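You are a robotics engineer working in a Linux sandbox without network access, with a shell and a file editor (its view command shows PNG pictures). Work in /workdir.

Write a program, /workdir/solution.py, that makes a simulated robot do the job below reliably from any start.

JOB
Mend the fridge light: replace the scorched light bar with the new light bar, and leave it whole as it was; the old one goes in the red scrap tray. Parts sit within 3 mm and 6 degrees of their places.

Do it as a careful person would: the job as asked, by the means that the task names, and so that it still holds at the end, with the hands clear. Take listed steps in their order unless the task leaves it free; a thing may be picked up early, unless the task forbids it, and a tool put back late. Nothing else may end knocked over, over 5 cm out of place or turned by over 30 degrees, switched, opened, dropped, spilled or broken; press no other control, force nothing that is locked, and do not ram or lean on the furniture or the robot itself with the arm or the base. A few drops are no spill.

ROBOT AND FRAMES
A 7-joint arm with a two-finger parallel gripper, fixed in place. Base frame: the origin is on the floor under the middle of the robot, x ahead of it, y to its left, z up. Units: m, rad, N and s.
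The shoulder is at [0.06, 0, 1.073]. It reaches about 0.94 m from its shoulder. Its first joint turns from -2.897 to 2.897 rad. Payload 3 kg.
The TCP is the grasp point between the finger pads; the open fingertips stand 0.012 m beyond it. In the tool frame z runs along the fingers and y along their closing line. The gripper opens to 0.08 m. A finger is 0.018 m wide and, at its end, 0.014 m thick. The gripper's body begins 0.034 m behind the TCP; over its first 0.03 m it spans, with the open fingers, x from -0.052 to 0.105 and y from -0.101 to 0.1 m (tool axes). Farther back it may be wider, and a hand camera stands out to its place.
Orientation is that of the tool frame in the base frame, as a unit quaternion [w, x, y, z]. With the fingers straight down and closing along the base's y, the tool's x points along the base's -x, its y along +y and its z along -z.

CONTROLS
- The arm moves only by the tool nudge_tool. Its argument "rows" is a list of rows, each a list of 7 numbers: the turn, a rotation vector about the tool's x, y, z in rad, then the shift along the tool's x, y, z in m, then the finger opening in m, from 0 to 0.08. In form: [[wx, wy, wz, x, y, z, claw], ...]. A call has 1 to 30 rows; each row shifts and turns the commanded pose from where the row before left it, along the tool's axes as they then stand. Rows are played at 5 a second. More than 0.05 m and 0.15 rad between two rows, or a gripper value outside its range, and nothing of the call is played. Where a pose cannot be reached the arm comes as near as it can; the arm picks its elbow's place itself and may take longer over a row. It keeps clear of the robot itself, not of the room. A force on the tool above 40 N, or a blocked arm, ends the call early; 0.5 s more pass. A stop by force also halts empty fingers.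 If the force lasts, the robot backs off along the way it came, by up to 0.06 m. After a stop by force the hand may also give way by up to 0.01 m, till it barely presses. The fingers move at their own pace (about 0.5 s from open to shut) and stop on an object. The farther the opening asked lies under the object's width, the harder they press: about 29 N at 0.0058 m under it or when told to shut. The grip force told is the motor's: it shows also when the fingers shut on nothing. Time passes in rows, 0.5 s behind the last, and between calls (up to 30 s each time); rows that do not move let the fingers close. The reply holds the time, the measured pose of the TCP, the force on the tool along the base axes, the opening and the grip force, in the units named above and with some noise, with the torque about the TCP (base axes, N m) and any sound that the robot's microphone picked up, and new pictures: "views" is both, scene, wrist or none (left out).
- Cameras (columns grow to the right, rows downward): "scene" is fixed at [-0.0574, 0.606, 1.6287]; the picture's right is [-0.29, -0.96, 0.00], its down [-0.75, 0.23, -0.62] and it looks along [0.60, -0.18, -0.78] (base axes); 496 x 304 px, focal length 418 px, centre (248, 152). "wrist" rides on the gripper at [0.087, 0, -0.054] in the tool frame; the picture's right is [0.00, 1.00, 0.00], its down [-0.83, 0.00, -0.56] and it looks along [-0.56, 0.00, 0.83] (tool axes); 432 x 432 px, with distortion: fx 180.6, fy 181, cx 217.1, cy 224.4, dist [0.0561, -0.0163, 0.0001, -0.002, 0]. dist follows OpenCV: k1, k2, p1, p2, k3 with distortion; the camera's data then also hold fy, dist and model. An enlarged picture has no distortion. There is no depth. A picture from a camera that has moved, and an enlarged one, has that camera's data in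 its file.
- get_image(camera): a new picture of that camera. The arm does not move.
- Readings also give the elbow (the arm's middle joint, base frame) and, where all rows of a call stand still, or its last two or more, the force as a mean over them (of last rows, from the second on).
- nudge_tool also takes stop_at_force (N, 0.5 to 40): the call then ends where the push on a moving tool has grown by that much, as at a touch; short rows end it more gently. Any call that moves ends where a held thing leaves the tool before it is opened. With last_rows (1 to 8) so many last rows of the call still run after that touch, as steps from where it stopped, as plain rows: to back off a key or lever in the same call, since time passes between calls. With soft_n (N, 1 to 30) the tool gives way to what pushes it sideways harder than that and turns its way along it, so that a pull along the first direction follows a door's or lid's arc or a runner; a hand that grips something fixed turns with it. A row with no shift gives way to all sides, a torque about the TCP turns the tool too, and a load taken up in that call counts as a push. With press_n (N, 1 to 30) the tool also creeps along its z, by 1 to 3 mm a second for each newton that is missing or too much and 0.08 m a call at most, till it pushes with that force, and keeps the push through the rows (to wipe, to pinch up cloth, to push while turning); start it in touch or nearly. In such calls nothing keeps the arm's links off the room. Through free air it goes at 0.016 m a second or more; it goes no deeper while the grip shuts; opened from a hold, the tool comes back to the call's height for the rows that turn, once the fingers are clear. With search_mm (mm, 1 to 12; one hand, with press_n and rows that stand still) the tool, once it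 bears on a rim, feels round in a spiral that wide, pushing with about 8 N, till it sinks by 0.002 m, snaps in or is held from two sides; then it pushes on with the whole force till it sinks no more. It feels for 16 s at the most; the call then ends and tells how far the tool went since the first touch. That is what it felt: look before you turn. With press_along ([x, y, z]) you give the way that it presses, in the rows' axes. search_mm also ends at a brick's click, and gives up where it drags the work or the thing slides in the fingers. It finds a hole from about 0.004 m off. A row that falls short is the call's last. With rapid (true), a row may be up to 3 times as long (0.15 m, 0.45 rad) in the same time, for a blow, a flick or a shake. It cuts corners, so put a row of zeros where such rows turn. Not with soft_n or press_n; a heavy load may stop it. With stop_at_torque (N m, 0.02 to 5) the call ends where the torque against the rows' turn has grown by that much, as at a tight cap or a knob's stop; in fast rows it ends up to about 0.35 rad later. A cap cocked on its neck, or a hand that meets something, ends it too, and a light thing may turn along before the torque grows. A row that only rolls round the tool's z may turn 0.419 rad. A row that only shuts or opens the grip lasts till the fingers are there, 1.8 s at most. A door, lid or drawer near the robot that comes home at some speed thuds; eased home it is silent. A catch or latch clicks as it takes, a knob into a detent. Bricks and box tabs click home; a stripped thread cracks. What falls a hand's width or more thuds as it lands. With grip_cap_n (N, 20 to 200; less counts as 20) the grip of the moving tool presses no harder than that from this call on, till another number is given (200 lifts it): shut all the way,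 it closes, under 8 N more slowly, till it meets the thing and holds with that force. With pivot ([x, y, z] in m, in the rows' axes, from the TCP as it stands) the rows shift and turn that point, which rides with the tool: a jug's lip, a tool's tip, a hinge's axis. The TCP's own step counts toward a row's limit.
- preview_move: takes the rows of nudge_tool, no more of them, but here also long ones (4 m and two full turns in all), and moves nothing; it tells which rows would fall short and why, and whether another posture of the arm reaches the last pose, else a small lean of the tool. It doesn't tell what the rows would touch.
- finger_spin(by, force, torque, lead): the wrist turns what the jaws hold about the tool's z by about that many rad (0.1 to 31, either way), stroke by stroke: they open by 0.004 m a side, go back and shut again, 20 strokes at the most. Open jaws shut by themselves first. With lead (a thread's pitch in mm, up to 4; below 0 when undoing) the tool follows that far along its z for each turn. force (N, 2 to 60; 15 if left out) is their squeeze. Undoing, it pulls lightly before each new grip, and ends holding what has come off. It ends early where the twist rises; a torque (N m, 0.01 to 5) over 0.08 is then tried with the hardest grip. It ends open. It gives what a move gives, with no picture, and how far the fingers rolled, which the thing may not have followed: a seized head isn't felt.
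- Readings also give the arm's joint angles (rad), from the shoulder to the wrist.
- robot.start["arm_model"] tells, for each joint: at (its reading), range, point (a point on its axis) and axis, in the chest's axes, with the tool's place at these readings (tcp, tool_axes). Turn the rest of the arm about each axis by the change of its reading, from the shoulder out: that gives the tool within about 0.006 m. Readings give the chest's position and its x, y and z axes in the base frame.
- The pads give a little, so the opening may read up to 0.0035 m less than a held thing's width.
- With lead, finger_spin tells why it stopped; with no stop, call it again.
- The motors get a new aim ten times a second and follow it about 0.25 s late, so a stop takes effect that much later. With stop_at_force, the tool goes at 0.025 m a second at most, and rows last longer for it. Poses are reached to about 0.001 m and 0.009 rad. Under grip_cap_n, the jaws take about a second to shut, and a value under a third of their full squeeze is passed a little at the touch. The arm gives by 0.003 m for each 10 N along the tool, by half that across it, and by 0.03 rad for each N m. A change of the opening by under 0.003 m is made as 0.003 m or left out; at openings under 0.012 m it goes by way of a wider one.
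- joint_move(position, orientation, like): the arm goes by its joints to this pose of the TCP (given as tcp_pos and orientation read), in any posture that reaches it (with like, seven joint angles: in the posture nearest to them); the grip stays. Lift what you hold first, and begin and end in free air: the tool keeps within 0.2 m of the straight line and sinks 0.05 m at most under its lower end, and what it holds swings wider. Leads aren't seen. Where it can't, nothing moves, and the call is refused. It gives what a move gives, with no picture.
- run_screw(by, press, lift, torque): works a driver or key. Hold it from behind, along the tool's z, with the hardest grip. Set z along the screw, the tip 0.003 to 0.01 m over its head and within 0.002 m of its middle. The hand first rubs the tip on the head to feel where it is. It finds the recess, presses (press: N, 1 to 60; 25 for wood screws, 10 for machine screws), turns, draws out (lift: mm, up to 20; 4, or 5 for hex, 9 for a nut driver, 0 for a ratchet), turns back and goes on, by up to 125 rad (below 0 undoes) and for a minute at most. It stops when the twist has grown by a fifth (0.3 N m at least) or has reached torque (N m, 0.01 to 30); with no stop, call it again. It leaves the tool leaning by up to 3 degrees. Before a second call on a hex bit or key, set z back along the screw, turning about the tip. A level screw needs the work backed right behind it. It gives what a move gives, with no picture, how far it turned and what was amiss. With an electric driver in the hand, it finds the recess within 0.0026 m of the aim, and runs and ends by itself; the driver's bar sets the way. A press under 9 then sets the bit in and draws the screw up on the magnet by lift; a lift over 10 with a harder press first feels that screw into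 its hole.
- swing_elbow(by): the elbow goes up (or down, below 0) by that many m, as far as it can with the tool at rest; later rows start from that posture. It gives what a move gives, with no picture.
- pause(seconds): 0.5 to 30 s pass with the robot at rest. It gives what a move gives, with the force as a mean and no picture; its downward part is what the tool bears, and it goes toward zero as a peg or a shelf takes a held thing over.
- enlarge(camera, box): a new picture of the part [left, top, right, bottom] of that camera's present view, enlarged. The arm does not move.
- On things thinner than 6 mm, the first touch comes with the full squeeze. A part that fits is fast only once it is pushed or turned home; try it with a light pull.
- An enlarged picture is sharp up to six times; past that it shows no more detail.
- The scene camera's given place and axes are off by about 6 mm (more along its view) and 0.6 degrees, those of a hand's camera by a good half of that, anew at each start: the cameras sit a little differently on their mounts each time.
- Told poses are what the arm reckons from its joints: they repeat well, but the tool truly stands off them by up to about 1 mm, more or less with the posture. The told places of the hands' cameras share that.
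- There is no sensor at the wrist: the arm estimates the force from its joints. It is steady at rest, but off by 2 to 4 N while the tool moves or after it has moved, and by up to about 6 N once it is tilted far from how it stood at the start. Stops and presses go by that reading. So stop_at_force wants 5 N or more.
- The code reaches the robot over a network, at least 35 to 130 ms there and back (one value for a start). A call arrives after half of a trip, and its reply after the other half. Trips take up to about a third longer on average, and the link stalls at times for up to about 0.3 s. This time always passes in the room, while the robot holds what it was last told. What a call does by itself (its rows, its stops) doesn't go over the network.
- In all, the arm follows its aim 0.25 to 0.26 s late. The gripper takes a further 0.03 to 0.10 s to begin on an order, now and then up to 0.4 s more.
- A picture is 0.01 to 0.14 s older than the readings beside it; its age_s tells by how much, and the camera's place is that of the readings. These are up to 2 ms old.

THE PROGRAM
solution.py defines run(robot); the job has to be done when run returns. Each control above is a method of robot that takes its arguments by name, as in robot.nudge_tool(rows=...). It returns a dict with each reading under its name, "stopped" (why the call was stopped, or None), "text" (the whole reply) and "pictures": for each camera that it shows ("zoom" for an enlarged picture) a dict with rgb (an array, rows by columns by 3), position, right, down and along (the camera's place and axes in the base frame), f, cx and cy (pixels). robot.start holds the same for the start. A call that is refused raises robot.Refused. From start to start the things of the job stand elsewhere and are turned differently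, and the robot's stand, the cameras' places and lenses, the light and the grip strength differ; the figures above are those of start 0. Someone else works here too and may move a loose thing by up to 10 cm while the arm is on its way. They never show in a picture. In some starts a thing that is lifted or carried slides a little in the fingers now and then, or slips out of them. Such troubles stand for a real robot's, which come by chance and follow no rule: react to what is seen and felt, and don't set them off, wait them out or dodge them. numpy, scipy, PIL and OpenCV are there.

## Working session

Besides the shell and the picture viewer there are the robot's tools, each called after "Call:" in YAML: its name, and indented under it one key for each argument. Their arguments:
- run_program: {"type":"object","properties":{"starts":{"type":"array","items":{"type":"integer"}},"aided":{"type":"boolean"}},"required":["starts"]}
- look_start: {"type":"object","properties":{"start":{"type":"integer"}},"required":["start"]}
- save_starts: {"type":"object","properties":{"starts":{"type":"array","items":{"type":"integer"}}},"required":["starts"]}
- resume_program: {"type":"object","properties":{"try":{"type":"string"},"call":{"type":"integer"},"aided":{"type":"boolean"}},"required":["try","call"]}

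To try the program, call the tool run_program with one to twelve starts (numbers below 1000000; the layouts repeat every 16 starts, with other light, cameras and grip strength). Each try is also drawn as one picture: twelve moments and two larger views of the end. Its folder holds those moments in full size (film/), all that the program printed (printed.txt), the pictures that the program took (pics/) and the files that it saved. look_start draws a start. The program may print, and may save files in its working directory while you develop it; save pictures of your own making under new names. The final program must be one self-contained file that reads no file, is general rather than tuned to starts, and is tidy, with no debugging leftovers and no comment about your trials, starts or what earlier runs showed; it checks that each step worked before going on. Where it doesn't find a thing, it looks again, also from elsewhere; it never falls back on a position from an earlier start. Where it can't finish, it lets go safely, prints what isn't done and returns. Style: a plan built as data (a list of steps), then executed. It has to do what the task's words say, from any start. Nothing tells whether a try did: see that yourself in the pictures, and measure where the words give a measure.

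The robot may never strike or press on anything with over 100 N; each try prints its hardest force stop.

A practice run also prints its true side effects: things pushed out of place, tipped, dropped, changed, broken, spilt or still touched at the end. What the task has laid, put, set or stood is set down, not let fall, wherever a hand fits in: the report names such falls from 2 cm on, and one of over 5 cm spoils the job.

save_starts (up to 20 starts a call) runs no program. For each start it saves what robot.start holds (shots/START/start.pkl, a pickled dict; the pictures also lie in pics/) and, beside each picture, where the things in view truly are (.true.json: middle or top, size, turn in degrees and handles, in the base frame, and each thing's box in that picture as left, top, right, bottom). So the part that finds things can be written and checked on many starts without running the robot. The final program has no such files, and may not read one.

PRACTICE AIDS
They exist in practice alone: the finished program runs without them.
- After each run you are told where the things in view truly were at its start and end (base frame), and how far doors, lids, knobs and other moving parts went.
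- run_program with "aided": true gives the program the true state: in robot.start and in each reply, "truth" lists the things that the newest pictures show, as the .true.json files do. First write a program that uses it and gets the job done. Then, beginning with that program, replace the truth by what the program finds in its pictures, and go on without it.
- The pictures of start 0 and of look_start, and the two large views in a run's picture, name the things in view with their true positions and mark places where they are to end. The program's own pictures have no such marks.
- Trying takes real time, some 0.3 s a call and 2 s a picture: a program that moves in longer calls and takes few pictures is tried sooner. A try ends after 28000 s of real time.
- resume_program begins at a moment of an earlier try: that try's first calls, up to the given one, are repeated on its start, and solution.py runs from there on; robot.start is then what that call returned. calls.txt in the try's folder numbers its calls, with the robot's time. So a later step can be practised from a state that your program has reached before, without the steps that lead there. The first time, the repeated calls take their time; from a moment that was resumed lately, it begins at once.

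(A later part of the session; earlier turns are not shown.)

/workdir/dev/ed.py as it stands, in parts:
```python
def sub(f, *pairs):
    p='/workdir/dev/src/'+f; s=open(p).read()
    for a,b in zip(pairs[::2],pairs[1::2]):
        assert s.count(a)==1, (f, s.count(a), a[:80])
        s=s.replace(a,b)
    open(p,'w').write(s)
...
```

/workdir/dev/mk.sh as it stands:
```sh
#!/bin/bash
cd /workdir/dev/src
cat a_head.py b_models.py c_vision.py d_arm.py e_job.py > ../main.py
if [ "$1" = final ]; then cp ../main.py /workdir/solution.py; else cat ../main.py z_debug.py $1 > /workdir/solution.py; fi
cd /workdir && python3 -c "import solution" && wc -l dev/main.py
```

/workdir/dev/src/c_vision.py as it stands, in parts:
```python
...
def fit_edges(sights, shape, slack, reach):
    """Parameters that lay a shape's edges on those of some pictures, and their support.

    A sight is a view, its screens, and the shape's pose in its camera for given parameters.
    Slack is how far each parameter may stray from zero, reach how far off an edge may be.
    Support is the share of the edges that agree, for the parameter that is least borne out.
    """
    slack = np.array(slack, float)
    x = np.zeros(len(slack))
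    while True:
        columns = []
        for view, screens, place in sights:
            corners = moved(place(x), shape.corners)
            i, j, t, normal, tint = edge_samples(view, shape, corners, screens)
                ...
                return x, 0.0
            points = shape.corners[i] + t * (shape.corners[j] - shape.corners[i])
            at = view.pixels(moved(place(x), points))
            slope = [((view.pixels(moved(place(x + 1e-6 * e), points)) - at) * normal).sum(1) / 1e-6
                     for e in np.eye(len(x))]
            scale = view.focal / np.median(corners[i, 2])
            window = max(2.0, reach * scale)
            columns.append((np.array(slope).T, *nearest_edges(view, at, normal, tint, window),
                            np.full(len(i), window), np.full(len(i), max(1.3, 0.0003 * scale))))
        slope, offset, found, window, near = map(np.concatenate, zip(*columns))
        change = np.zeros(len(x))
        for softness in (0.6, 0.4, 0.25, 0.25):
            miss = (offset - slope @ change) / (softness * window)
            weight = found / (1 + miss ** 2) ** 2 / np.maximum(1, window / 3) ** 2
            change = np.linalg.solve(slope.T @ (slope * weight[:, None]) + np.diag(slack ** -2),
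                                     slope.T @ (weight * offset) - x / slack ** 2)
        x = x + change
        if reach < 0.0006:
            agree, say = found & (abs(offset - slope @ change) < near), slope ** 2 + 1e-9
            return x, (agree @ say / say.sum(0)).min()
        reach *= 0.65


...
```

```bash
cd /workdir && cat dev/src/e_job.py dev/src/z_debug.py
```

```text
# ---------------------------------------------------------------- the job

@dataclass(eq=False)
class Thing:
    name: str
    kind: Kind
    seat: np.ndarray = None  # where it belongs, in the jig's frame
    pose: np.ndarray = None  # where it was last seen or left

    def solids(self):
        return [moved(self.pose, solid) for solid in self.kind.bulk]


# How far a fit may stray from its guess: along and about a thing's x, y and z.
LYING = (0.02, 0.02, 0.0005, 0.002, 0.002, 0.2)
SEATED = (0.002, 0.001, 0.00002, 0.0002, 0.0002, 0.01)
GRIPPED = (0.003, 0.00002, 0.003, 0.0002, 0.05, 0.0002)


class Job:
    """Keeps track of where everything is, and carries out the plan's steps."""

    USUAL_BENCH_HEIGHT = 0.74  # a first guess only: the jig is then measured and touched
    HOVER = 0.052              # how far over a grasp or a resting place the hand stops to look
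    OVER_PINS = 0.078          # the height over the bench at which a part is clear of the jig
    ATTEMPTS = 10
    NUDGES = [(0, 0), (0, 0), (0.001, 0), (-0.001, 0), (0, 0.001), (0, -0.001)]

    def __init__(self, robot):
        self.robot = robot
        self.arm = Arm(robot)
        self.eye = Eye(robot, self.arm)
        self.jig, self.tray = Thing("jig", COVERED_JIG), Thing("scrap tray", TRAY)
        self.leaflet = Thing("leaflet", LEAFLET)
        self.parts = {name: Thing(name, kind, pose(at)) for name, (kind, at) in SEATS.items()}
        self.bench = self.USUAL_BENCH_HEIGHT
        self.chart = None   # the bench from above
        self.held = None    # the part in the hand
        self.grip = None    # its pose in the tool's frame
        self.off_centre = 0.0  # how far to one side the camera shows a part between the fingers

    # ---- room to move

    def others(self, *but):
        things = [self.jig, self.tray, self.leaflet, *self.parts.values()]
        return [t for t in things if t.pose is not None and t is not self.held and t not in but]

    def gap(self, points, things):
        """The least distance from the points to these things; below zero inside one."""
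        gaps = [1.0]
        for thing in things:
            local = moved(inv(thing.pose), points)
            gaps += [(local @ planes[:, :3].T + planes[:, 3]).max(1).min()
                     for planes in thing.kind.bounds]
        return min(gaps)

    def clearance(self, poses, opening, loaded=False):
        """The least room that the hand, with what it holds if loaded, has at these poses."""
        points = hand_points(opening)
        if loaded and self.held:
            points = np.vstack([points, moved(self.grip, self.held.kind.skin)])
        under_body = min(moved(T, HAND_BODY)[:, 2].min() for T in poses) - self.bench
        return min(under_body, self.gap(np.vstack([moved(T, points) for T in poses]), self.others()))

    def usable(self, T, opening, margin, spare=0.0):
        """Whether the hand can come straight down to this pose."""
        way = [raised(T, height) for height in (0, self.HOVER / 2, self.HOVER)]
        return (all(self.arm.reaches(at, spare) for at in way)
                and self.clearance(way, opening) > margin)

    def travel(self, goal, opening=None):
        """Go up, across and down to a pose, by the lowest way that is clear."""
        arm, start = self.arm, self.arm.aim
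        arm.claw = arm.claw if opening is None else opening
        width = max(arm.width, arm.claw)
        margin = min(0.014, self.clearance([start, goal], width, loaded=True) - 0.001)
        low, high = sorted((start[2, 3], goal[2, 3]))
        tops = [*np.arange(high, low - 0.001, -0.03), *np.arange(high + 0.015, high + 0.3, 0.015)]
        for top, pull in itertools.product(tops, (0, 0.15, 0.3)):
            path = [raised(T, top - T[2, 3]) for T in (start, goal)]
            if pull:
                across = arm.waypoints(path)
                middle = across[len(across) // 2 + 1]
                inward = (arm.shoulder - shift_of(middle)) * (pull, pull, 0)
                path.insert(1, pose(inward) @ middle)
            path = [T for T, last in zip([*path, goal], [start, *path])
                    if not np.allclose(T, last, atol=0.002)] or [goal]
            way = arm.waypoints(path, step=0.015)
            if (all(arm.posture(T)[0] < arm.FULL_STRETCH + 0.004 for T in way)
                    and self.clearance(way, width, loaded=True) > margin):
                return arm.glide(*path)
        raise Setback("there is no clear way for the hand")

    # ---- finding things

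    def stations(self, target):
        """Poses from which to look over the bench round a point, the best first."""
        distance, bearing = self.arm.polar(target)
        for inward, swing, height in ((0.1, 0, 0.36), (0, 0.25, 0.3), (0, -0.25, 0.3),
                                      (0.2, 0, 0.33), (0.1, 0.7, 0.38), (0.1, -0.7, 0.38)):
            radius, angle = np.clip(distance - inward, 0.42, 0.7), bearing + swing
            x, y = self.arm.shoulder[:2] + radius * np.array([np.cos(angle), np.sin(angle)])
            upright = pose((x, y, self.bench + height), (0, 0, angle + np.pi))
            yield upright @ pose(turn=(0, 0.22, 0)) @ DOWN

    def screens(self, thing):
        """The solids that may hide parts of a thing."""
        solids = [solid for other in self.others(thing) for solid in other.solids()]
        if self.held and self.held is not thing:
            solids.append(moved(self.arm.at @ self.grip, self.held.kind.box))
        return solids

    def measure(self, thing, view, guess, slack, reach):
        """Update a thing's pose from a view if it shows near the guess."""
        if thing.kind is CLIP:
            slack = (*slack[:3], 0.002, 0.002, 1e-5)
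        found, support = fit_pose(view, thing.kind, guess, slack, reach, self.screens(thing))
        if support > 0.5:
            thing.pose = found
        return support > 0.5

    def search(self, thing, chart):
        """Take a close look at each place where the chart suggests that a thing may be."""
        kind = thing.kind
        turns = [0] if kind is CLIP else np.arange(0, np.pi, 0.1)
        slack = (0.02, 0.02, 0.01, 0.002, 0.002, 0.2) if thing is self.jig else LYING
        for score, x, y, heading in chart.matches(kind.sketch, turns):
            guess = pose((x, y, self.bench), (0, 0, heading))
            taken = [t for t in self.others(thing) if norm(shift_of(t.pose - guess)) < 0.012]
            if score > 0.04 and not taken:
                view = self.eye.shoot(moved(guess, np.vstack(kind.bulk)))
                if self.measure(thing, view, guess, slack, 0.012):
                    return True
        return False

    def spot_leaflet(self, view):
        """Find the leaflet, which faces the robot from behind the work, so as to keep off it."""
        middle = moved(view.tool, (-0.1, 0, 0.4))
        chart = Chart(view, (*middle[:2], self.bench), 0.6, cell=0.005)
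        turns = self.arm.polar(middle)[1] - np.pi / 2 + np.arange(-1.2, 1.2, 0.05)
        guesses = [pose((x, y, self.bench), (0, 0, heading))
                   for _, x, y, heading in chart.matches(LEAFLET.sketch, turns)]
        found, support = fit_pose(view, LEAFLET, guesses, LYING, 0.02)
        if support > 0.7:
            self.leaflet.pose = found

    def hunt(self, things, target):
        """Look for things from one station after another till they are found."""
        for station in self.stations(target):
            self.travel(station, None if self.held else WIDE_OPEN)
            view = self.eye.shoot()
            self.spot_leaflet(view)
            missing = []
            for thing in things:
                level = self.bench + thing.kind.sketch[0][1][0, 2]
                if not self.search(thing, Chart(view, (*target[:2], level), 0.55)):
                    missing.append(thing)
            if self.chart is None and self.jig not in things:
                self.chart = Chart(view, (*target[:2], self.bench), 0.55)
            things = missing
            if not things:
                return
        raise Stuck("could not find the " + " and the ".join(thing.name for thing in things))

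    def workplace(self):
        """The middle of the bench's part within reach, as the scene camera shows it."""
        picture = self.robot.start["pictures"]["scene"]
        view = View(picture, white_balance(picture["rgb"]))
        chart = Chart(view, (*self.arm.shoulder[:2], self.bench), 0.8, cell=0.01)
        rows, columns = np.nonzero(chart.likeness("bench", unseen=0) > 0.5)
        points = chart.origin + chart.cell * np.c_[columns, rows, 0 * rows]
        points = points[norm((points - self.arm.shoulder)[:, :2], axis=1) < 0.8]
        return points.mean(0) if len(points) else shift_of(self.arm.at)

    def over_jig(self, turn=0.0, back=0.0):
        return self.jig.pose @ pose((0, 0, 0.125), (0, 0, turn)) @ pose((-back, 0, 0)) @ DOWN

    def place_jig(self, found):
        """Take this for the jig's pose, with the light as it is at the start."""
        found = pose(shift_of(found), (0, 0, heading_of(found)))
        middle = np.mean(self.arm.roll_range)
        self.jig.pose = min(found, found @ pose(turn=(0, 0, np.pi)),
                            key=lambda T: abs(self.arm.posture(T @ DOWN)[1] - middle))
        self.bench = found[2, 3]
        for part in self.parts.values():
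            if part.kind is not NEW_BAR:
                part.pose = self.jig.pose @ part.seat

    def calibrate(self):
        """Fix the camera's mounting and the jig's pose by three views and a touch on the cover."""
        arm, outline = self.arm, moved(self.jig.pose, COVERED_JIG.shape.corners)
        views = [self.eye.shoot(outline)]
        for turns in ((-1.5, -1.1, -0.7), (1.5, 1.1, 0.7), (0,)):
            poses = [self.over_jig(turn, back * bool(turn)) for back in (0.04, 0) for turn in turns]
            poses = [T for T in poses if arm.reaches(T) and self.clearance([T], WIDE_OPEN) > 0.01]
            if poses:
                self.travel(poses[0], WIDE_OPEN)
                views.append(self.eye.shoot(outline))
        if not poses:
            raise Stuck("the light is out of reach")
        cover = self.parts["cover"]
        top = cover.seat[2, 3] + COVER.size[2] + FINGERTIP
        arm.claw = 0.02
        touched = (arm.feel_towards(self.jig.pose @ pose((0, 0, top + 0.008)) @ DOWN, step=0.005)
                   or arm.feel_towards(self.jig.pose @ pose((0, 0, top - 0.015)) @ DOWN))
        jig = raised(self.jig.pose, arm.at[2, 3] - top - self.bench)
        arm.claw = WIDE_OPEN
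        arm.follow(self.over_jig())
        if not touched:
            raise Stuck("the cover is not where it shows")

        def sight(view):
            return view, view.screens([]), lambda x: (
                inv(view.camera @ pose(x[:3], x[3:6])) @ jig @ pose((*x[6:8], 0), (0, 0, x[8])))
        slack = [0.002] * 3 + [0.004] * 3 + [0.01, 0.01, 0.03]
        x, support = fit_edges([sight(view) for view in views], COVERED_JIG.shape, slack, 0.008)
        if support < 0.5:
            raise Stuck("the jig does not show clearly")
        self.eye.correction = pose(x[:3], x[3:6])
        self.jig.kind = JIG
        self.place_jig(jig @ pose((*x[6:8], 0), (0, 0, x[8])))

    def survey(self):
        self.hunt([self.jig], self.workplace())
        self.place_jig(self.jig.pose)
        self.calibrate()
        middle = moved(self.jig.pose, (0.1, -0.02, 0))
        self.hunt([self.tray, self.parts["new bar"]], middle)

    def in_jig(self, part):
        x, y, z = shift_of(inv(self.jig.pose) @ part.pose)
        return abs(x) < 0.1 and abs(y) < 0.04 and z > 0.02

    def glance(self, thing):
        """Look for a thing where it should be, from where the hand is."""
        if self.in_jig(thing):
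            plate = moved(self.jig.pose, JIG.bulk[0])
            view = self.eye.shoot(np.vstack([plate, *thing.solids()]))
            self.measure(self.jig, view, self.jig.pose, (0.001, 0.001, 1e-5, 1e-5, 1e-5, 0.005), 0.001)
            return self.measure(thing, view, thing.pose, SEATED, 0.002)
        view = self.eye.shoot(moved(thing.pose, thing.kind.box))
        return self.measure(thing, view, thing.pose, LYING, 0.006)

    def find(self, thing):
        """Bring the hand over a thing and measure it there; hunt for it if it has gone."""
        for _ in range(3):
            if thing is self.tray:
                self.travel(raised(self.tray_spot() @ inv(self.grip), 0.07))
            elif self.in_jig(thing):
                self.travel(self.over_jig(), WIDE_OPEN)
            else:
                grasp, opening = self.grasp_for(thing)
                self.travel(raised(grasp, self.HOVER), opening)
            if self.glance(thing):
                return
            self.hunt([thing], shift_of(thing.pose))
        raise Setback(f"the {thing.name} does not show clearly")

    def lies(self, part, goal):
        """Whether a part, as last measured, is where this goal wants it."""
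        if goal == "seat":
            off = inv(self.jig.pose @ part.seat) @ part.pose
            return norm(shift_of(off)) < 0.0022 and norm(turn_of(off)) < 0.04
        corners = moved(inv(self.tray.pose), moved(part.pose, part.kind.box))
        in_tray = (abs(corners) < (0.09, 0.055, 0.03)).all()
        return in_tray if goal == "tray" else not in_tray and not self.in_jig(part)

    # ---- choosing grasps and resting places

    def grasp_for(self, part):
        """The plainest reachable and free tool pose to take a part with, and the opening."""
        kind = part.kind
        if self.in_jig(part):
            at = pose(shift_of(part.pose), (0, 0, heading_of(self.jig.pose)))
            return raised(at, kind.grip_z) @ DOWN, kind.opening
        if kind is CLIP:
            turns = heading_of(self.jig.pose) + np.array([0, 3, -3, 6, 1, -1, 2, -2, 4, -4, 5, -5]) * np.pi / 6
            skews = [0]
        else:
            turns = sorted(heading_of(part.pose) + np.array([0, np.pi]),
                           key=lambda turn: -np.cos(turn - heading_of(self.jig.pose)))
            skews = [0, 0.17, -0.17, 0.33, -0.33]
        most = max(0, kind.size[0] / 2 - 0.016)
        options = grid(span(-most, most, most / 4) if most else [0], np.linspace(-0.6, 0.6, 13),
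                       (0, 0.12, -0.12), skews, (0, -0.008, 0.012))
        costs = abs(options) @ (1 / 0.03, 1 / 0.12, 1 / 0.06, 1 / 0.12, 1 / 0.02)
        for margin in (0.005, 0.002):
            for along, pitch, roll, skew, wider in options[costs.argsort()]:
                opening = min(kind.opening + wider, WIDE_OPEN)
                lean = pose(turn=(0, 0, skew)) @ pose(turn=(roll, 0, 0)) @ pose(turn=(0, pitch, 0)) @ DOWN
                height = max(kind.grip_z, 0.0015 - moved(lean, np.vstack(fingers(opening)))[:, 2].min())
                for turn in turns:
                    grasp = pose(shift_of(part.pose), (0, 0, turn)) @ pose((along, 0, height)) @ lean
                    if self.usable(grasp, opening, margin, spare=0.004):
                        return grasp, opening
        raise Stuck(f"the {part.name} cannot be reached")

    def free_spot(self):
        """A bare piece of bench near the jig for the held part, out of the later steps' way."""
        part, kind = self.held, self.held.kind
        bare = (self.chart.likeness("bench", unseen=0) > 0.3).astype(np.uint8)
        room = cv2.distanceTransform(bare, cv2.DIST_L2, 3) * self.chart.cell
        needed = [moved(self.tray.pose @ pose((0, 0, 0.02), (0, 0, turn)) @ DOWN, hand_points(0.04))
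                  for turn in (0, np.pi)]
        bar = self.parts["new bar"]
        if bar is not part and not self.in_jig(bar):
            grasp, opening = self.grasp_for(bar)
            needed.append(moved(grasp, hand_points(opening)))
        offsets = grid(np.arange(-0.4, 0.6, 0.0125), np.arange(-0.35, 0.35, 0.0125), [0])
        offsets = offsets[norm(offsets, axis=1).argsort()]
        for margin, border in ((0.009, 0.04), (0.009, 0.025), (0.004, 0.015)):
            for offset in offsets:
                spot = self.jig.pose @ pose(offset)
                if room[self.chart.cells(moved(spot, kind.skin))].min() < border:
                    continue
                if not (self.usable(raised(spot, kind.grip_z) @ DOWN, kind.opening, margin, 0.02)
                        and self.gap(moved(spot, kind.skin), self.others()) > min(border, 0.03)
                        and self.gap(np.vstack(needed), [Thing(part.name, kind, pose=spot)]) > 0.004):
                    continue
                for turned in (spot, spot @ pose(turn=(0, 0, np.pi))):
                    if self.usable(turned @ inv(self.grip), kind.opening, 0.003, 0.01):
                        return turned
        raise Stuck(f"there is no room to lay the {part.name} down")

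    def tray_spot(self):
        """The most level pose on the tray's floor at which the hand can let the held bar go."""
        kind = self.held.kind
        options = grid((0, 0.012, -0.012), (0, 0.009, -0.009), (0, 0.15, -0.15),
                       np.linspace(-0.32, 0.32, 9), np.linspace(-0.32, 0.32, 9))
        costs = abs(options) @ (1 / 0.03, 1 / 0.02, 1 / 0.3, 1 / 0.08, 1 / 0.04)
        for x, y, skew, roll, pitch in options[costs.argsort()]:
            lean = pose(turn=(0, 0, skew)) @ pose(turn=(roll, 0, 0)) @ pose(turn=(0, pitch, 0))
            lowest = moved(lean, kind.box)[:, 2].min()
            spots = [self.tray.pose @ pose((x, y, TRAY_FLOOR[2] - lowest), (0, 0, turn)) @ lean
                     for turn in (0, np.pi)]
            for spot in sorted(spots, key=lambda T: -T[:3, 0] @ self.jig.pose[:3, 0]):
                if (self.usable(spot @ inv(self.grip), kind.opening - 0.004, 0.004, 0.006)
                        and self.gap(moved(spot, kind.skin), self.others()) > 0.003):
                    return spot
        raise Stuck("the scrap tray cannot be reached")

    # ---- handling parts

    def check_grip(self):
        """Notice by the fingers' opening when the part is not, or no longer, between them."""
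        part = self.held
        if abs(self.arm.width + 0.0006 - part.kind.size[1]) > 0.003:
            self.held = None
            self.arm.set_fingers(part.kind.opening)
            raise Setback(f"the {part.name} is not in the hand")

    def inspect_grip(self):
        """Measure how the held part sits between the fingers."""
        self.check_grip()
        part = self.held
        view = self.eye.shoot(moved(self.arm.at @ self.grip, part.kind.box))
        slack = GRIPPED if self.off_centre else (GRIPPED[0], 0.0005, *GRIPPED[2:])
        starts = [view.tool @ self.grip @ pose((x, 0, z)) for x, z in
                  ((0, 0), (0.0012, 0), (-0.0012, 0), (0, 0.0012), (0, -0.0012))]
        if self.measure(part, view, starts, slack, 0.002):
            self.grip = inv(view.tool) @ part.pose
            self.off_centre = self.off_centre or self.grip[1, 3]

    def pick(self, part):
        arm, kind = self.arm, part.kind
        grasp, opening = self.grasp_for(part)
        seated = self.in_jig(part)
        self.travel(raised(grasp, 0.03 if seated else self.HOVER), opening)
        if arm.feel_towards(grasp, step=0.005):
            blocked = arm.at[2, 3] - grasp[2, 3] > 0.003
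            arm.follow(raised(arm.aim, self.HOVER if blocked else 0.001))
            if blocked:
                raise Setback(f"something is in the way of the {part.name}")
        arm.set_fingers(0.0, rows=5)
        grip = inv(arm.at) @ part.pose
        pitch = np.arctan2(grip[0, 2], -grip[2, 2])
        self.grip = pose((grip[0, 3], self.off_centre, grip[2, 3]), (0, -pitch, 0)) @ DOWN
        self.held = part
        top = raised(grasp, self.OVER_PINS - part.seat[2, 3] if seated else self.HOVER)
        try:
            self.check_grip()
            if seated:
                arm.follow(raised(grasp, 0.016), step=0.003)
        finally:
            arm.glide(top, step=0.015)
        self.check_grip()

    def let_go(self, opening, then):
        part = self.held
        part.pose, self.held = self.arm.at @ self.grip, None
        self.arm.set_fingers(opening)
        self.arm.glide(raised(self.arm.aim, 0.04), step=0.02)
        self.arm.glide(then)

    def lay(self, spot, opening):
        """Lower the held part to a resting place until it is felt to bear, and let go."""
        arm, part = self.arm, self.held
        self.travel(raised(spot @ inv(self.grip), self.HOVER))
        self.inspect_grip()
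        goal = spot @ inv(self.grip)
        if not arm.feel_towards(raised(goal, 0.005), step=0.005):
            arm.feel_towards(raised(goal, -0.008))
        self.check_grip()
        if arm.at[2, 3] - goal[2, 3] > 0.005:
            arm.follow(raised(goal, self.HOVER))
            raise Setback(f"something lies where the {part.name} was to go")
        self.let_go(opening, raised(goal, self.HOVER))
        part.pose = pose(shift_of(part.pose) * (1, 1, 0) + (0, 0, spot[2, 3]), (0, 0, heading_of(part.pose)))

    def fit(self, nudge):
        """Lower the held part into its seat, push it home if it is a push fit, and let go."""
        arm, part = self.arm, self.held
        seat = self.jig.pose @ part.seat
        above = raised(seat, self.OVER_PINS - part.seat[2, 3])
        self.travel(above @ inv(self.grip))
        self.inspect_grip()
        goal = seat @ pose((*nudge, 0)) @ inv(self.grip)
        entry = 0.003 if part.kind in (COVER, DIFFUSER) else PIN_TOP - part.seat[2, 3]
        arm.glide(raised(goal, entry + 0.004), step=0.02)
        if not arm.feel_towards(raised(goal, 0.004), step=0.004):
            arm.feel_towards(raised(goal, -0.006))
        self.check_grip()
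        snapped = part.kind.snaps and arm.at[2, 3] - goal[2, 3] < 0.0045 and arm.press(28)
        if not snapped and arm.at[2, 3] - goal[2, 3] > 0.0015:
            arm.glide(above @ inv(self.grip), step=0.01)
            raise Setback(f"the {part.name} does not go into its seat")
        self.let_go(part.kind.opening, self.over_jig())
        part.pose = seat

    def plainly_held(self):
        """Whether the grip is good enough to fit the part with."""
        kind = self.held.kind
        x, _, z = shift_of(inv(self.grip))
        return (abs(x) < 0.003 + 0.13 * kind.size[0] and -0.0015 < z - kind.grip_z < 0.005
                and norm(turn_of(self.grip @ DOWN)) < 0.11)

    def move(self, name, goal):
        """Bring a part to the bench, the tray or its seat, and see that it lies there."""
        part, trouble = self.parts[name], "it does not lie right"
        nudges = itertools.cycle(self.NUDGES)
        for _ in range(self.ATTEMPTS):
            try:
                if not self.held:
                    self.find(part)
                    if goal != "seat" and self.lies(part, goal):
                        return
                    self.pick(part)
                if goal == "seat" and self.plainly_held():
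                    self.fit(next(nudges))
                elif goal == "tray":
                    self.find(self.tray)
                    self.lay(self.tray_spot(), part.kind.opening - 0.004)
                else:
                    self.lay(self.free_spot(), part.kind.opening)
                if self.glance(part) and self.lies(part, goal):
                    return
            except Setback as setback:
                trouble = setback
        raise Stuck(f"gave up on the {name}: {trouble}")

    def withdraw(self):
        """Leave the hand empty and well above the bench."""
        try:
            if self.held:
                self.lay(self.free_spot(), self.held.kind.opening)
            if self.jig.pose is not None:
                self.travel(next(self.stations(shift_of(self.jig.pose))), WIDE_OPEN)
        except (Setback, Stuck) as trouble:
            print(f"Could not withdraw: {trouble}.")


def run(robot):
    job = Job(robot)
    for number, (_, action, *arguments) in enumerate(PLAN):
        try:
            getattr(job, action)(*arguments)
        except (Setback, Stuck, robot.Refused) as trouble:
            print(f"Stopped: {trouble}.")
            print("Not done: " + "; ".join(step[0] for step in PLAN[number:]) + ".")
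            break
    job.withdraw()

# ================================================================ DEV ONLY
import time as _time, pickle as _pickle, traceback as _tb, os as _os, sys as _sys
np.set_printoptions(precision=2, suppress=True, linewidth=220)
_D = dict(n=0, job=None, cmd=None, last=None, t0=_time.process_time(), pic=0)
def _log(*a):
    with open('log.txt', 'a') as f: print(*a, file=f)
def _tw(T): return ' '.join('%.1f' % v for v in shift_of(T) * 1000) + ' | ' + ' '.join('%.0f' % v for v in turn_of(T) * 1000)
def _rel(T):
    j = _D['job']
    return T if j is None or j.jig.pose is None else inv(j.jig.pose) @ T
class _Robot:
    def __init__(s, r): s._r = r; s.start = r.start; s.Refused = r.Refused
    def __getattr__(s, name):
        def call(**kw):
            _D['n'] += 1
            r = getattr(s._r, name)(**kw)
            if r.get('truth'): _D['truth'] = r['truth']
            if name == 'enlarge':
                _D['pic'] += 1
                _log('  #%d pic %s' % (_D['n'], kw['box']), *[(t['name'], t['centre'], t['yaw'], t['tilt']) for t in r.get('truth') or [] if t['name'] not in ('leaflet', 'red scrap tray')])
            elif 'tcp_pos' in r:
                known = ('t:','tcp_pos','orientation','force','wrist_torque','width','grip_force','joint','elbow','chest','pictures','truth','stopped in','stops so far','joints allow','mean force')
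                w, x, y, z = r['orientation']; at = pose(r['tcp_pos'], Rotation.from_quat([x, y, z, w]).as_rotvec())
                goal = _D['job'].arm.aim
                for row in kw.get('rows', []): goal = goal @ pose(row[3:6], row[:3])
                opts = {k: v for k, v in kw.items() if k not in ('rows', 'grip_cap_n')}
                _log('  #%d t%.1f n%d' % (_D['n'], r['t'], len(kw.get('rows', []))), opts or '', 'at', _tw(_rel(at) @ DOWN), ' err', _tw(inv(goal @ DOWN) @ at @ DOWN), ' F', r['force'], 'w%.1f/%.0f g%.0f q7 %.2f' % (r['width'] * 1000, kw['rows'][-1][6] * 1000 if 'rows' in kw else -1, r['grip_force'], r['joint angles'][6]), (r['stopped'] or '')[:60].replace('the force on the tool changed by as much as', 'touch'), [x for x in r['text'].split('\n') if not x.startswith(known)] or '')
            return r
        return call
def _draw(view, shape, Tcam, screens, name):
    im = np.clip(view.rgb, 0, 255).astype(np.uint8)[:, :, ::-1].copy()
    try:
        c = moved(Tcam, shape.corners)
        i, j, t, normal, tint = edge_samples(view, shape, c, screens)
        at = view.pixels(c[i] + t * (c[j] - c[i]))
        if len(i):
            off, found = nearest_edges(view, at, normal, tint, 2.0)
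            for a, o, g in zip(at, off, found):
                cv2.circle(im, tuple((a * 16).astype(int).tolist()), 12, (0, 255, 0) if g and abs(o) < 1.3 else (0, 0, 255) if g else (255, 0, 255), -1, cv2.LINE_AA, 4)
    except Exception as e: _log('draw', repr(e))
    _os.makedirs('fit', exist_ok=True)
    cv2.imwrite('fit/%s.jpg' % name, im, [cv2.IMWRITE_JPEG_QUALITY, 88])
_vi = View.__init__
def _v(self, picture, *a): _vi(self, picture, *a); self.raw = picture['rgb']
View.__init__ = _v
_fit_pose = fit_pose
def fit_pose(view, kind, guess, slack, reach, hidden_by=()):
    T, sup = _fit_pose(view, kind, guess, slack, reach, hidden_by)
    name = [k for k, v in globals().items() if v is kind][0]; guess = np.reshape(guess, (-1, 4, 4))[0]
    _log('    fit %s sup %.2f  at %s  moved %s' % (name, sup, _tw(_rel(T)), _tw(inv(guess) @ T)))
    _D['k'] = _D.get('k', 0) + 1
    tag = '%03d_%d_%s' % (_D['n'], _D['k'], name)
    _draw(view, kind.shape, inv(view.camera) @ T, view.screens(hidden_by), tag)
    _pickle.dump(dict(jpg=cv2.imencode('.png', view.raw)[1], n=_D['n'], name=name, gains=_D['job'].eye.gains, camera=view.camera, tool=view.tool, hand=view.hand, focal=view.focal, centre=view.centre, guess=guess, slack=slack, reach=reach, hidden=hidden_by, T=T, sup=sup, jig=_D['job'].jig.pose), open('fit/%s.pk' % tag, 'wb'))
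    return T, sup
_matches = Chart.matches
def _m(self, sketch, turns, count=4):
    r = _matches(self, sketch, turns, count); _log('    matches', sketch[0][0], np.array(r).round(3).tolist()); return r
Chart.matches = _m
def _wrap(cls, name):
    f = getattr(cls, name)
    def g(self, *a, **k):
        _log(name, *[getattr(x, 'name', x) for x in a if isinstance(x, (str, Thing))], '(cpu %.1f)' % (_time.process_time() - _D['t0']))
        try: r = f(self, *a, **k)
        except (Setback, Stuck) as e:
            if not hasattr(e, 'told'): e.told = 1; _log('!!', type(e).__name__, e); _D.setdefault('ev', []).append(str(e))
            raise
        if name == 'calibrate': _log('   correction', _tw(self.eye.correction), 'jig', _tw(self.jig.pose))
        if name in ('inspect_grip', 'pick'): _log('   grip', _tw(inv(self.grip) @ DOWN))
        return r
    setattr(cls, name, g)
for _n in ('move', 'hunt', 'calibrate', 'pick', 'lay', 'fit', 'inspect_grip', 'withdraw', 'find'): _wrap(Job, _n)
_init = Job.__init__
def _i(self, robot): _init(self, robot); _D['job'] = self
Job.__init__ = _i
_run = run
def run(robot):
    try: _run(_Robot(robot))
    except Exception: _log(_tb.format_exc()); print(_tb.format_exc()[-600:])
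    print('calls', _D['n'], 'pics', _D['pic'], _D.get('ev', ''))
```

View /workdir/start0/pics/000_scene.png

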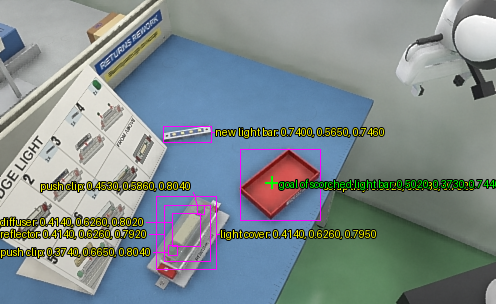

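```bash
cd /workdir && ls runs runs/012_start25 && cat dev/lg.py dev/ev.py dev/pk.py dev/t2.py dev/ed.py dev/src/x_settle.py
```

```text
runs:
002_start1
003_start3
004_start3
005_start5
006_start0
006_start1
006_start2
006_start4
006_start6
006_start7
006_start8
006_start9
007_start5
008_start5
009_start5
010_start5
011_start0
011_start1
011_start3
011_start9
012_start18
012_start20
012_start22
012_start23
012_start24
012_start25
012_start26
012_start27

runs/012_start25:
calls.txt
film
film.png
fit
log.txt
pics
printed.txt
solution.py
import sys,re,glob
# condensed log: lg.py run [from] [to] [v]
f=glob.glob('/workdir/runs/%s*/log.txt'%sys.argv[1])[0]
a=int(sys.argv[2]) if len(sys.argv)>2 else 0; b=int(sys.argv[3]) if len(sys.argv)>3 else 99999; v=len(sys.argv)>4
n=0
for l in open(f):
    l=l.rstrip(); m=re.match(r'  #(\d+) ',l)
    if m: n=int(m.group(1))
    if not a<=n<=b: continue
    if ' pic [' in l:
        if v and sys.argv[4]=='t': print(l)
        continue
    if m and not v and not ('stopped' in l or 'heard' in l or 'press' in l or "['" in l): continue
    l=re.sub(r"\{'stop_at_force': (\d+)\}",r'saf\1',l); l=re.sub(r' \(cpu [\d.]+\)','',l); l=re.sub(r' q7 \S+','',l); l=re.sub(r' err .*? F ',' F ',l)
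    l=re.sub(r'stopped in row (\d+): touch.*?( \[|$)',r'TOUCH\2',l)
    if not v and re.match(r'(find|inspect_grip|    fit JIG)',l): continue
    print(l[:200])
import sys,re,glob
# show the log around the first k setbacks of a run:  ev.py run [k] [before] [skip]
f=glob.glob('/workdir/runs/%s/log.txt'%sys.argv[1])[0]; K=int(sys.argv[2]) if len(sys.argv)>2 else 2; B=int(sys.argv[3]) if len(sys.argv)>3 else 12; S=int(sys.argv[4]) if len(sys.argv)>4 else 0
L=[]
for l in open(f):
    l=l.rstrip()
    if ' pic [' in l or re.match(r'(find|inspect_grip)',l): continue
    l=re.sub(r"\{'stop_at_force': (\d+)\}",r'saf',l); l=re.sub(r' \(cpu [\d.]+\)','',l); l=re.sub(r' q7 \S+','',l); l=re.sub(r' err .*? F ',' F ',l); l=re.sub(r' t[\d.]+ n',' n',l)
    l=re.sub(r'stopped in row (\d+): the force on the tool changed.*?( \[|$)',r'TOUCH\2',l); L.append(l[:170])
idx=[i for i,l in enumerate(L) if l.startswith('!!')][S:S+K]; show=sorted({j for i in idx for j in range(max(0,i-B),i+1)})
for a,j in zip([-1]+show,show):
    if j-a>1: print('...')
    print(L[j])
import sys,pickle,glob,cv2,numpy as np
sys.path.insert(0,'/workdir/dev')
import main as M
from main import *
def load(pat):
    f=sorted(glob.glob('/workdir/runs/%s.pk'%pat))[0]
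    d=pickle.load(open(f,'rb')); raw=cv2.imdecode(d['jpg'],1)
    c=d['camera']
    pic=dict(rgb=raw,f=d['focal'],cx=d['centre'][0]+.5,cy=d['centre'][1]+.5,position=c[:3,3],right=c[:3,0],down=c[:3,1],along=c[:3,2])
    v=View(pic,d['gains']); v.tool=d['tool']; v.hand=d['hand']; d['view']=v; d['file']=f
    return d
def tw(T): return ' '.join('%.1f' % v for v in shift_of(T) * 1000) + ' | ' + ' '.join('%.0f' % v for v in turn_of(T) * 1000)
def draw(view, shape, T, hidden, s=2, dots=True):
    im=np.clip(view.rgb,0,255).astype(np.uint8)[:,:,::-1].copy()
    im=cv2.resize(im,None,fx=s,fy=s,interpolation=cv2.INTER_CUBIC)
    if dots:
        c=moved(inv(view.camera)@T,shape.corners)
        i,j,t,normal,tint=edge_samples(view,shape,c,view.screens(hidden))
        at=view.pixels(c[i]+t*(c[j]-c[i]))
        if len(i):
            off,found=nearest_edges(view,at,normal,tint,2.0)
            for a,o,g in zip(at,off,found):
                cv2.circle(im,tuple(((a+.5)*s*16-8).astype(int).tolist()),20,(0,255,0) if g and abs(o)<1.3 else (0,0,255) if g else (255,0,255),-1,cv2.LINE_AA,4)
    return im
import sys; sys.path.insert(0,'dev')
from pk import *
import collections
R=collections.defaultdict(list)
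for f in sorted(glob.glob('runs/012*/fit/*.pk')):
    if 'LEAF' in f or f.endswith('_JIG.pk') and 'COVERED' not in f: continue
    d=load(f[5:-3]); sl=d['slack']; m='G' if sl[4]==.05 or (d['name']=='CLIP' and sl[0]==.003) else 'S' if sl[2]==2e-5 else 'L%.0f'%(d['reach']*1e3)
    T,s=fit_pose(d['view'],getattr(M,d['name']),d['T'],sl,0.0007,d['hidden'])
    R[d['name'],m].append((s,d['sup'],f[14:16]+f[20:25]))
    e=inv(d['guess'])@d['T']
    if m=='G' and (norm(shift_of(e))>.0016 or norm(turn_of(e))>.012): print('slide?',f[9:-3],'%.2f %.2f'%(d['sup'],s),tw(e))
for k,v in sorted(R.items()): v.sort(); print(k,len(v),'med %.2f'%v[len(v)//2][0],' '.join('%.2f/%.2f:%s'%x for x in v[:4]))
def sub(f, *pairs):
    p='/workdir/dev/src/'+f; s=open(p).read()
    for a,b in zip(pairs[::2],pairs[1::2]):
        assert s.count(a)==1, (f, s.count(a), a[:80])
        s=s.replace(a,b)
    open(p,'w').write(s)
def between(f, a, b, new):
    p='/workdir/dev/src/'+f; s=open(p).read()
    assert s.count(a)==1, (f, s.count(a), a)
    i=s.index(a); j=s.index(b,i+1) if b else len(s)
    open(p,'w').write(s[:i]+new+s[j:])

def run(robot):
    r = _Robot(robot); job = Job.__new__(Job); _D["job"] = job; print(list(r.start)); r.start = {**_pickle.load(open("/workdir/shots/5/start.pkl","rb")), **r.start}; job.arm = arm = Arm(r); job.jig = Thing("j", JIG)
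    job.jig.pose = pose((0.272, 0.626, 0.74), (0, 0, -np.pi/4))
    def row(*rows, **kw):
        arm.reading = r.nudge_tool(rows=[list(map(float, x)) + [0.08] for x in rows], **kw)
    Z = [0]*6
    _log('creep')
    for k in range(3): row(Z)
    for k in range(2): arm.reading = r.pause(seconds=2)
    _log('x steps')
    for s in (1, -1):
        for k in range(5): row([0, 0, 0, s*0.0003, 0, 0])
    _log('y steps')
    for s in (1, -1):
        for k in range(4): row([0, 0, 0, 0, s*0.0003, 0])
    _log('yaw steps')
    for s in (1, -1):
        for k in range(4): row([0, 0, s*0.002, 0, 0, 0])
    _log('z')
    for s in (1, 1, -1, -1, 1, -1):
        row(*[[0, 0, 0, 0, 0, s*0.002]]*4)
    _log('z + wait')
    for s in (1, -1, 1, -1):
        row(*[[0, 0, 0, 0, 0, s*0.002]]*4, *[Z]*10)
    print(robot.nudge_tool(rows=[[0,0,0,0,0,0.005,0.02]]*9, stop_at_force=6)['stopped'])
```

```bash
cd /workdir && PYTHONPATH=dev python3 - <<'E'
from ed import *
sub('c_vision.py',
"max(1.3, 0.0003 * scale)","max(1.3, 0.0004 * scale)",
"return x, (agree @ say / say.sum(0)).min()","return x, np.sqrt(agree.mean() * (agree @ say / say.sum(0)).min())",
"Support is the share of the edges that agree, for the parameter that is least borne out.",
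"Support is the share of the edges that agree, lessened if some parameter is not borne out.")
E
dev/mk.sh && time python3 dev/t2.py
```

```text
1078 dev/main.py
slide? start20/fit/026_8_COVER 0.99 1.00 2.3 0.4 0.7 | 0 3 0
slide? start22/fit/117_32_NEW_BAR 0.64 0.61 -2.7 0.0 -2.0 | -0 27 0
slide? start22/fit/122_33_NEW_BAR 0.81 0.82 1.1 0.0 1.2 | -0 11 0
slide? start23/fit/071_20_CLIP 0.91 0.72 1.4 -0.0 0.8 | 0 -0 -0
slide? start23/fit/207_55_COVER 0.07 0.00 -0.0 -0.0 -1.3 | 0 13 -0
slide? start24/fit/071_20_CLIP 0.96 0.88 2.1 0.0 0.9 | -0 0 0
slide? start25/fit/026_8_COVER 0.99 0.99 2.1 -0.8 0.4 | 0 -0 -0
('CLIP', 'G') 44 med 0.95 0.72/0.91:23/071_ 0.88/0.96:24/071_ 0.89/0.91:26/183_ 0.89/0.91:20/177_
('CLIP', 'L12') 20 med 0.00 0.00/0.00:18/159_ 0.00/0.00:18/160_ 0.00/0.00:18/164_ 0.00/0.00:18/165_
('CLIP', 'L6') 32 med 1.00 0.00/0.00:18/155_ 1.00/1.00:23/146_ 1.00/1.00:23/162_ 1.00/1.00:24/077_
('CLIP', 'S') 29 med 1.00 0.91/0.94:22/181_ 0.93/0.94:27/049_ 1.00/1.00:20/169_ 1.00/1.00:23/160_
('COVER', 'G') 24 med 0.95 0.00/0.52:23/204_ 0.00/0.06:23/247_ 0.00/0.06:23/252_ 0.00/0.07:23/237_
('COVER', 'L6') 14 med 1.00 0.00/0.54:23/198_ 0.80/0.85:24/032_ 1.00/1.00:18/032_ 1.00/1.00:20/202_
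('COVER', 'S') 13 med 1.00 0.81/1.00:20/019_ 1.00/1.00:26/222_ 1.00/1.00:18/019_ 1.00/1.00:22/019_
('COVERED_JIG', 'L12') 8 med 0.87 0.72/0.78:23/003_ 0.83/0.87:27/003_ 0.86/0.90:24/003_ 0.86/0.93:26/003_
('DIFFUSER', 'G') 14 med 0.90 0.82/0.85:27/041_ 0.84/0.88:26/199_ 0.84/0.89:23/189_ 0.85/0.90:22/189_
('DIFFUSER', 'L6') 14 med 1.00 0.98/0.99:27/047_ 0.99/0.99:24/047_ 0.99/0.99:23/183_ 1.00/0.99:27/178_
('DIFFUSER', 'S') 14 med 1.00 0.94/0.97:20/034_ 0.96/0.97:23/196_ 0.96/0.98:24/034_ 0.97/0.98:26/206_
('NEW_BAR', 'G') 16 med 0.94 0.61/0.64:22/117_ 0.62/0.51:20/117_ 0.82/0.81:22/122_ 0.82/0.85:18/122_
('NEW_BAR', 'L12') 9 med 0.99 0.79/0.83:26/114_ 0.86/0.88:18/017_ 0.93/0.96:25/017_ 0.96/0.97:26/017_
('NEW_BAR', 'L6') 13 med 0.87 0.00/0.00:26/111_ 0.80/0.94:27/111_ 0.80/0.95:24/111_ 0.81/0.96:22/111_
('NEW_BAR', 'S') 8 med 1.00 0.96/0.99:25/134_ 0.97/0.99:22/134_ 1.00/1.00:27/124_ 1.00/1.00:18/129_
('REFLECTOR', 'G') 16 med 0.84 0.78/0.74:22/142_ 0.79/0.70:25/142_ 0.82/0.71:27/086_ 0.82/0.75:25/086_
('REFLECTOR', 'L6') 16 med 0.70 0.65/0.86:20/140_ 0.65/0.86:23/131_ 0.66/0.82:27/092_ 0.66/0.86:24/092_
('REFLECTOR', 'S') 16 med 0.65 0.55/0.59:27/079_ 0.58/0.61:25/149_ 0.59/0.61:24/139_ 0.60/0.82:20/153_
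('SCORCHED_BAR', 'G') 8 med 0.91 0.85/0.87:24/103_ 0.90/0.90:18/103_ 0.91/0.84:23/103_ 0.91/0.90:27/103_
('SCORCHED_BAR', 'L6') 8 med 0.85 0.69/0.86:24/109_ 0.75/0.87:22/109_ 0.78/0.87:27/109_ 0.83/0.89:26/109_
('SCORCHED_BAR', 'S') 8 med 0.78 0.75/0.77:26/094_ 0.77/0.79:18/094_ 0.77/0.78:20/094_ 0.77/0.80:22/094_
('TRAY', 'L12') 8 med 1.00 0.80/0.88:18/016_ 0.90/0.95:23/016_ 1.00/1.00:24/016_ 1.00/1.00:22/016_
('TRAY', 'L6') 8 med 1.00 0.97/0.99:26/101_ 0.99/0.99:24/101_ 1.00/1.00:20/101_ 1.00/0.99:18/101_
real	0m7.813s
user	0m7.853s
sys	0m0.132s
```

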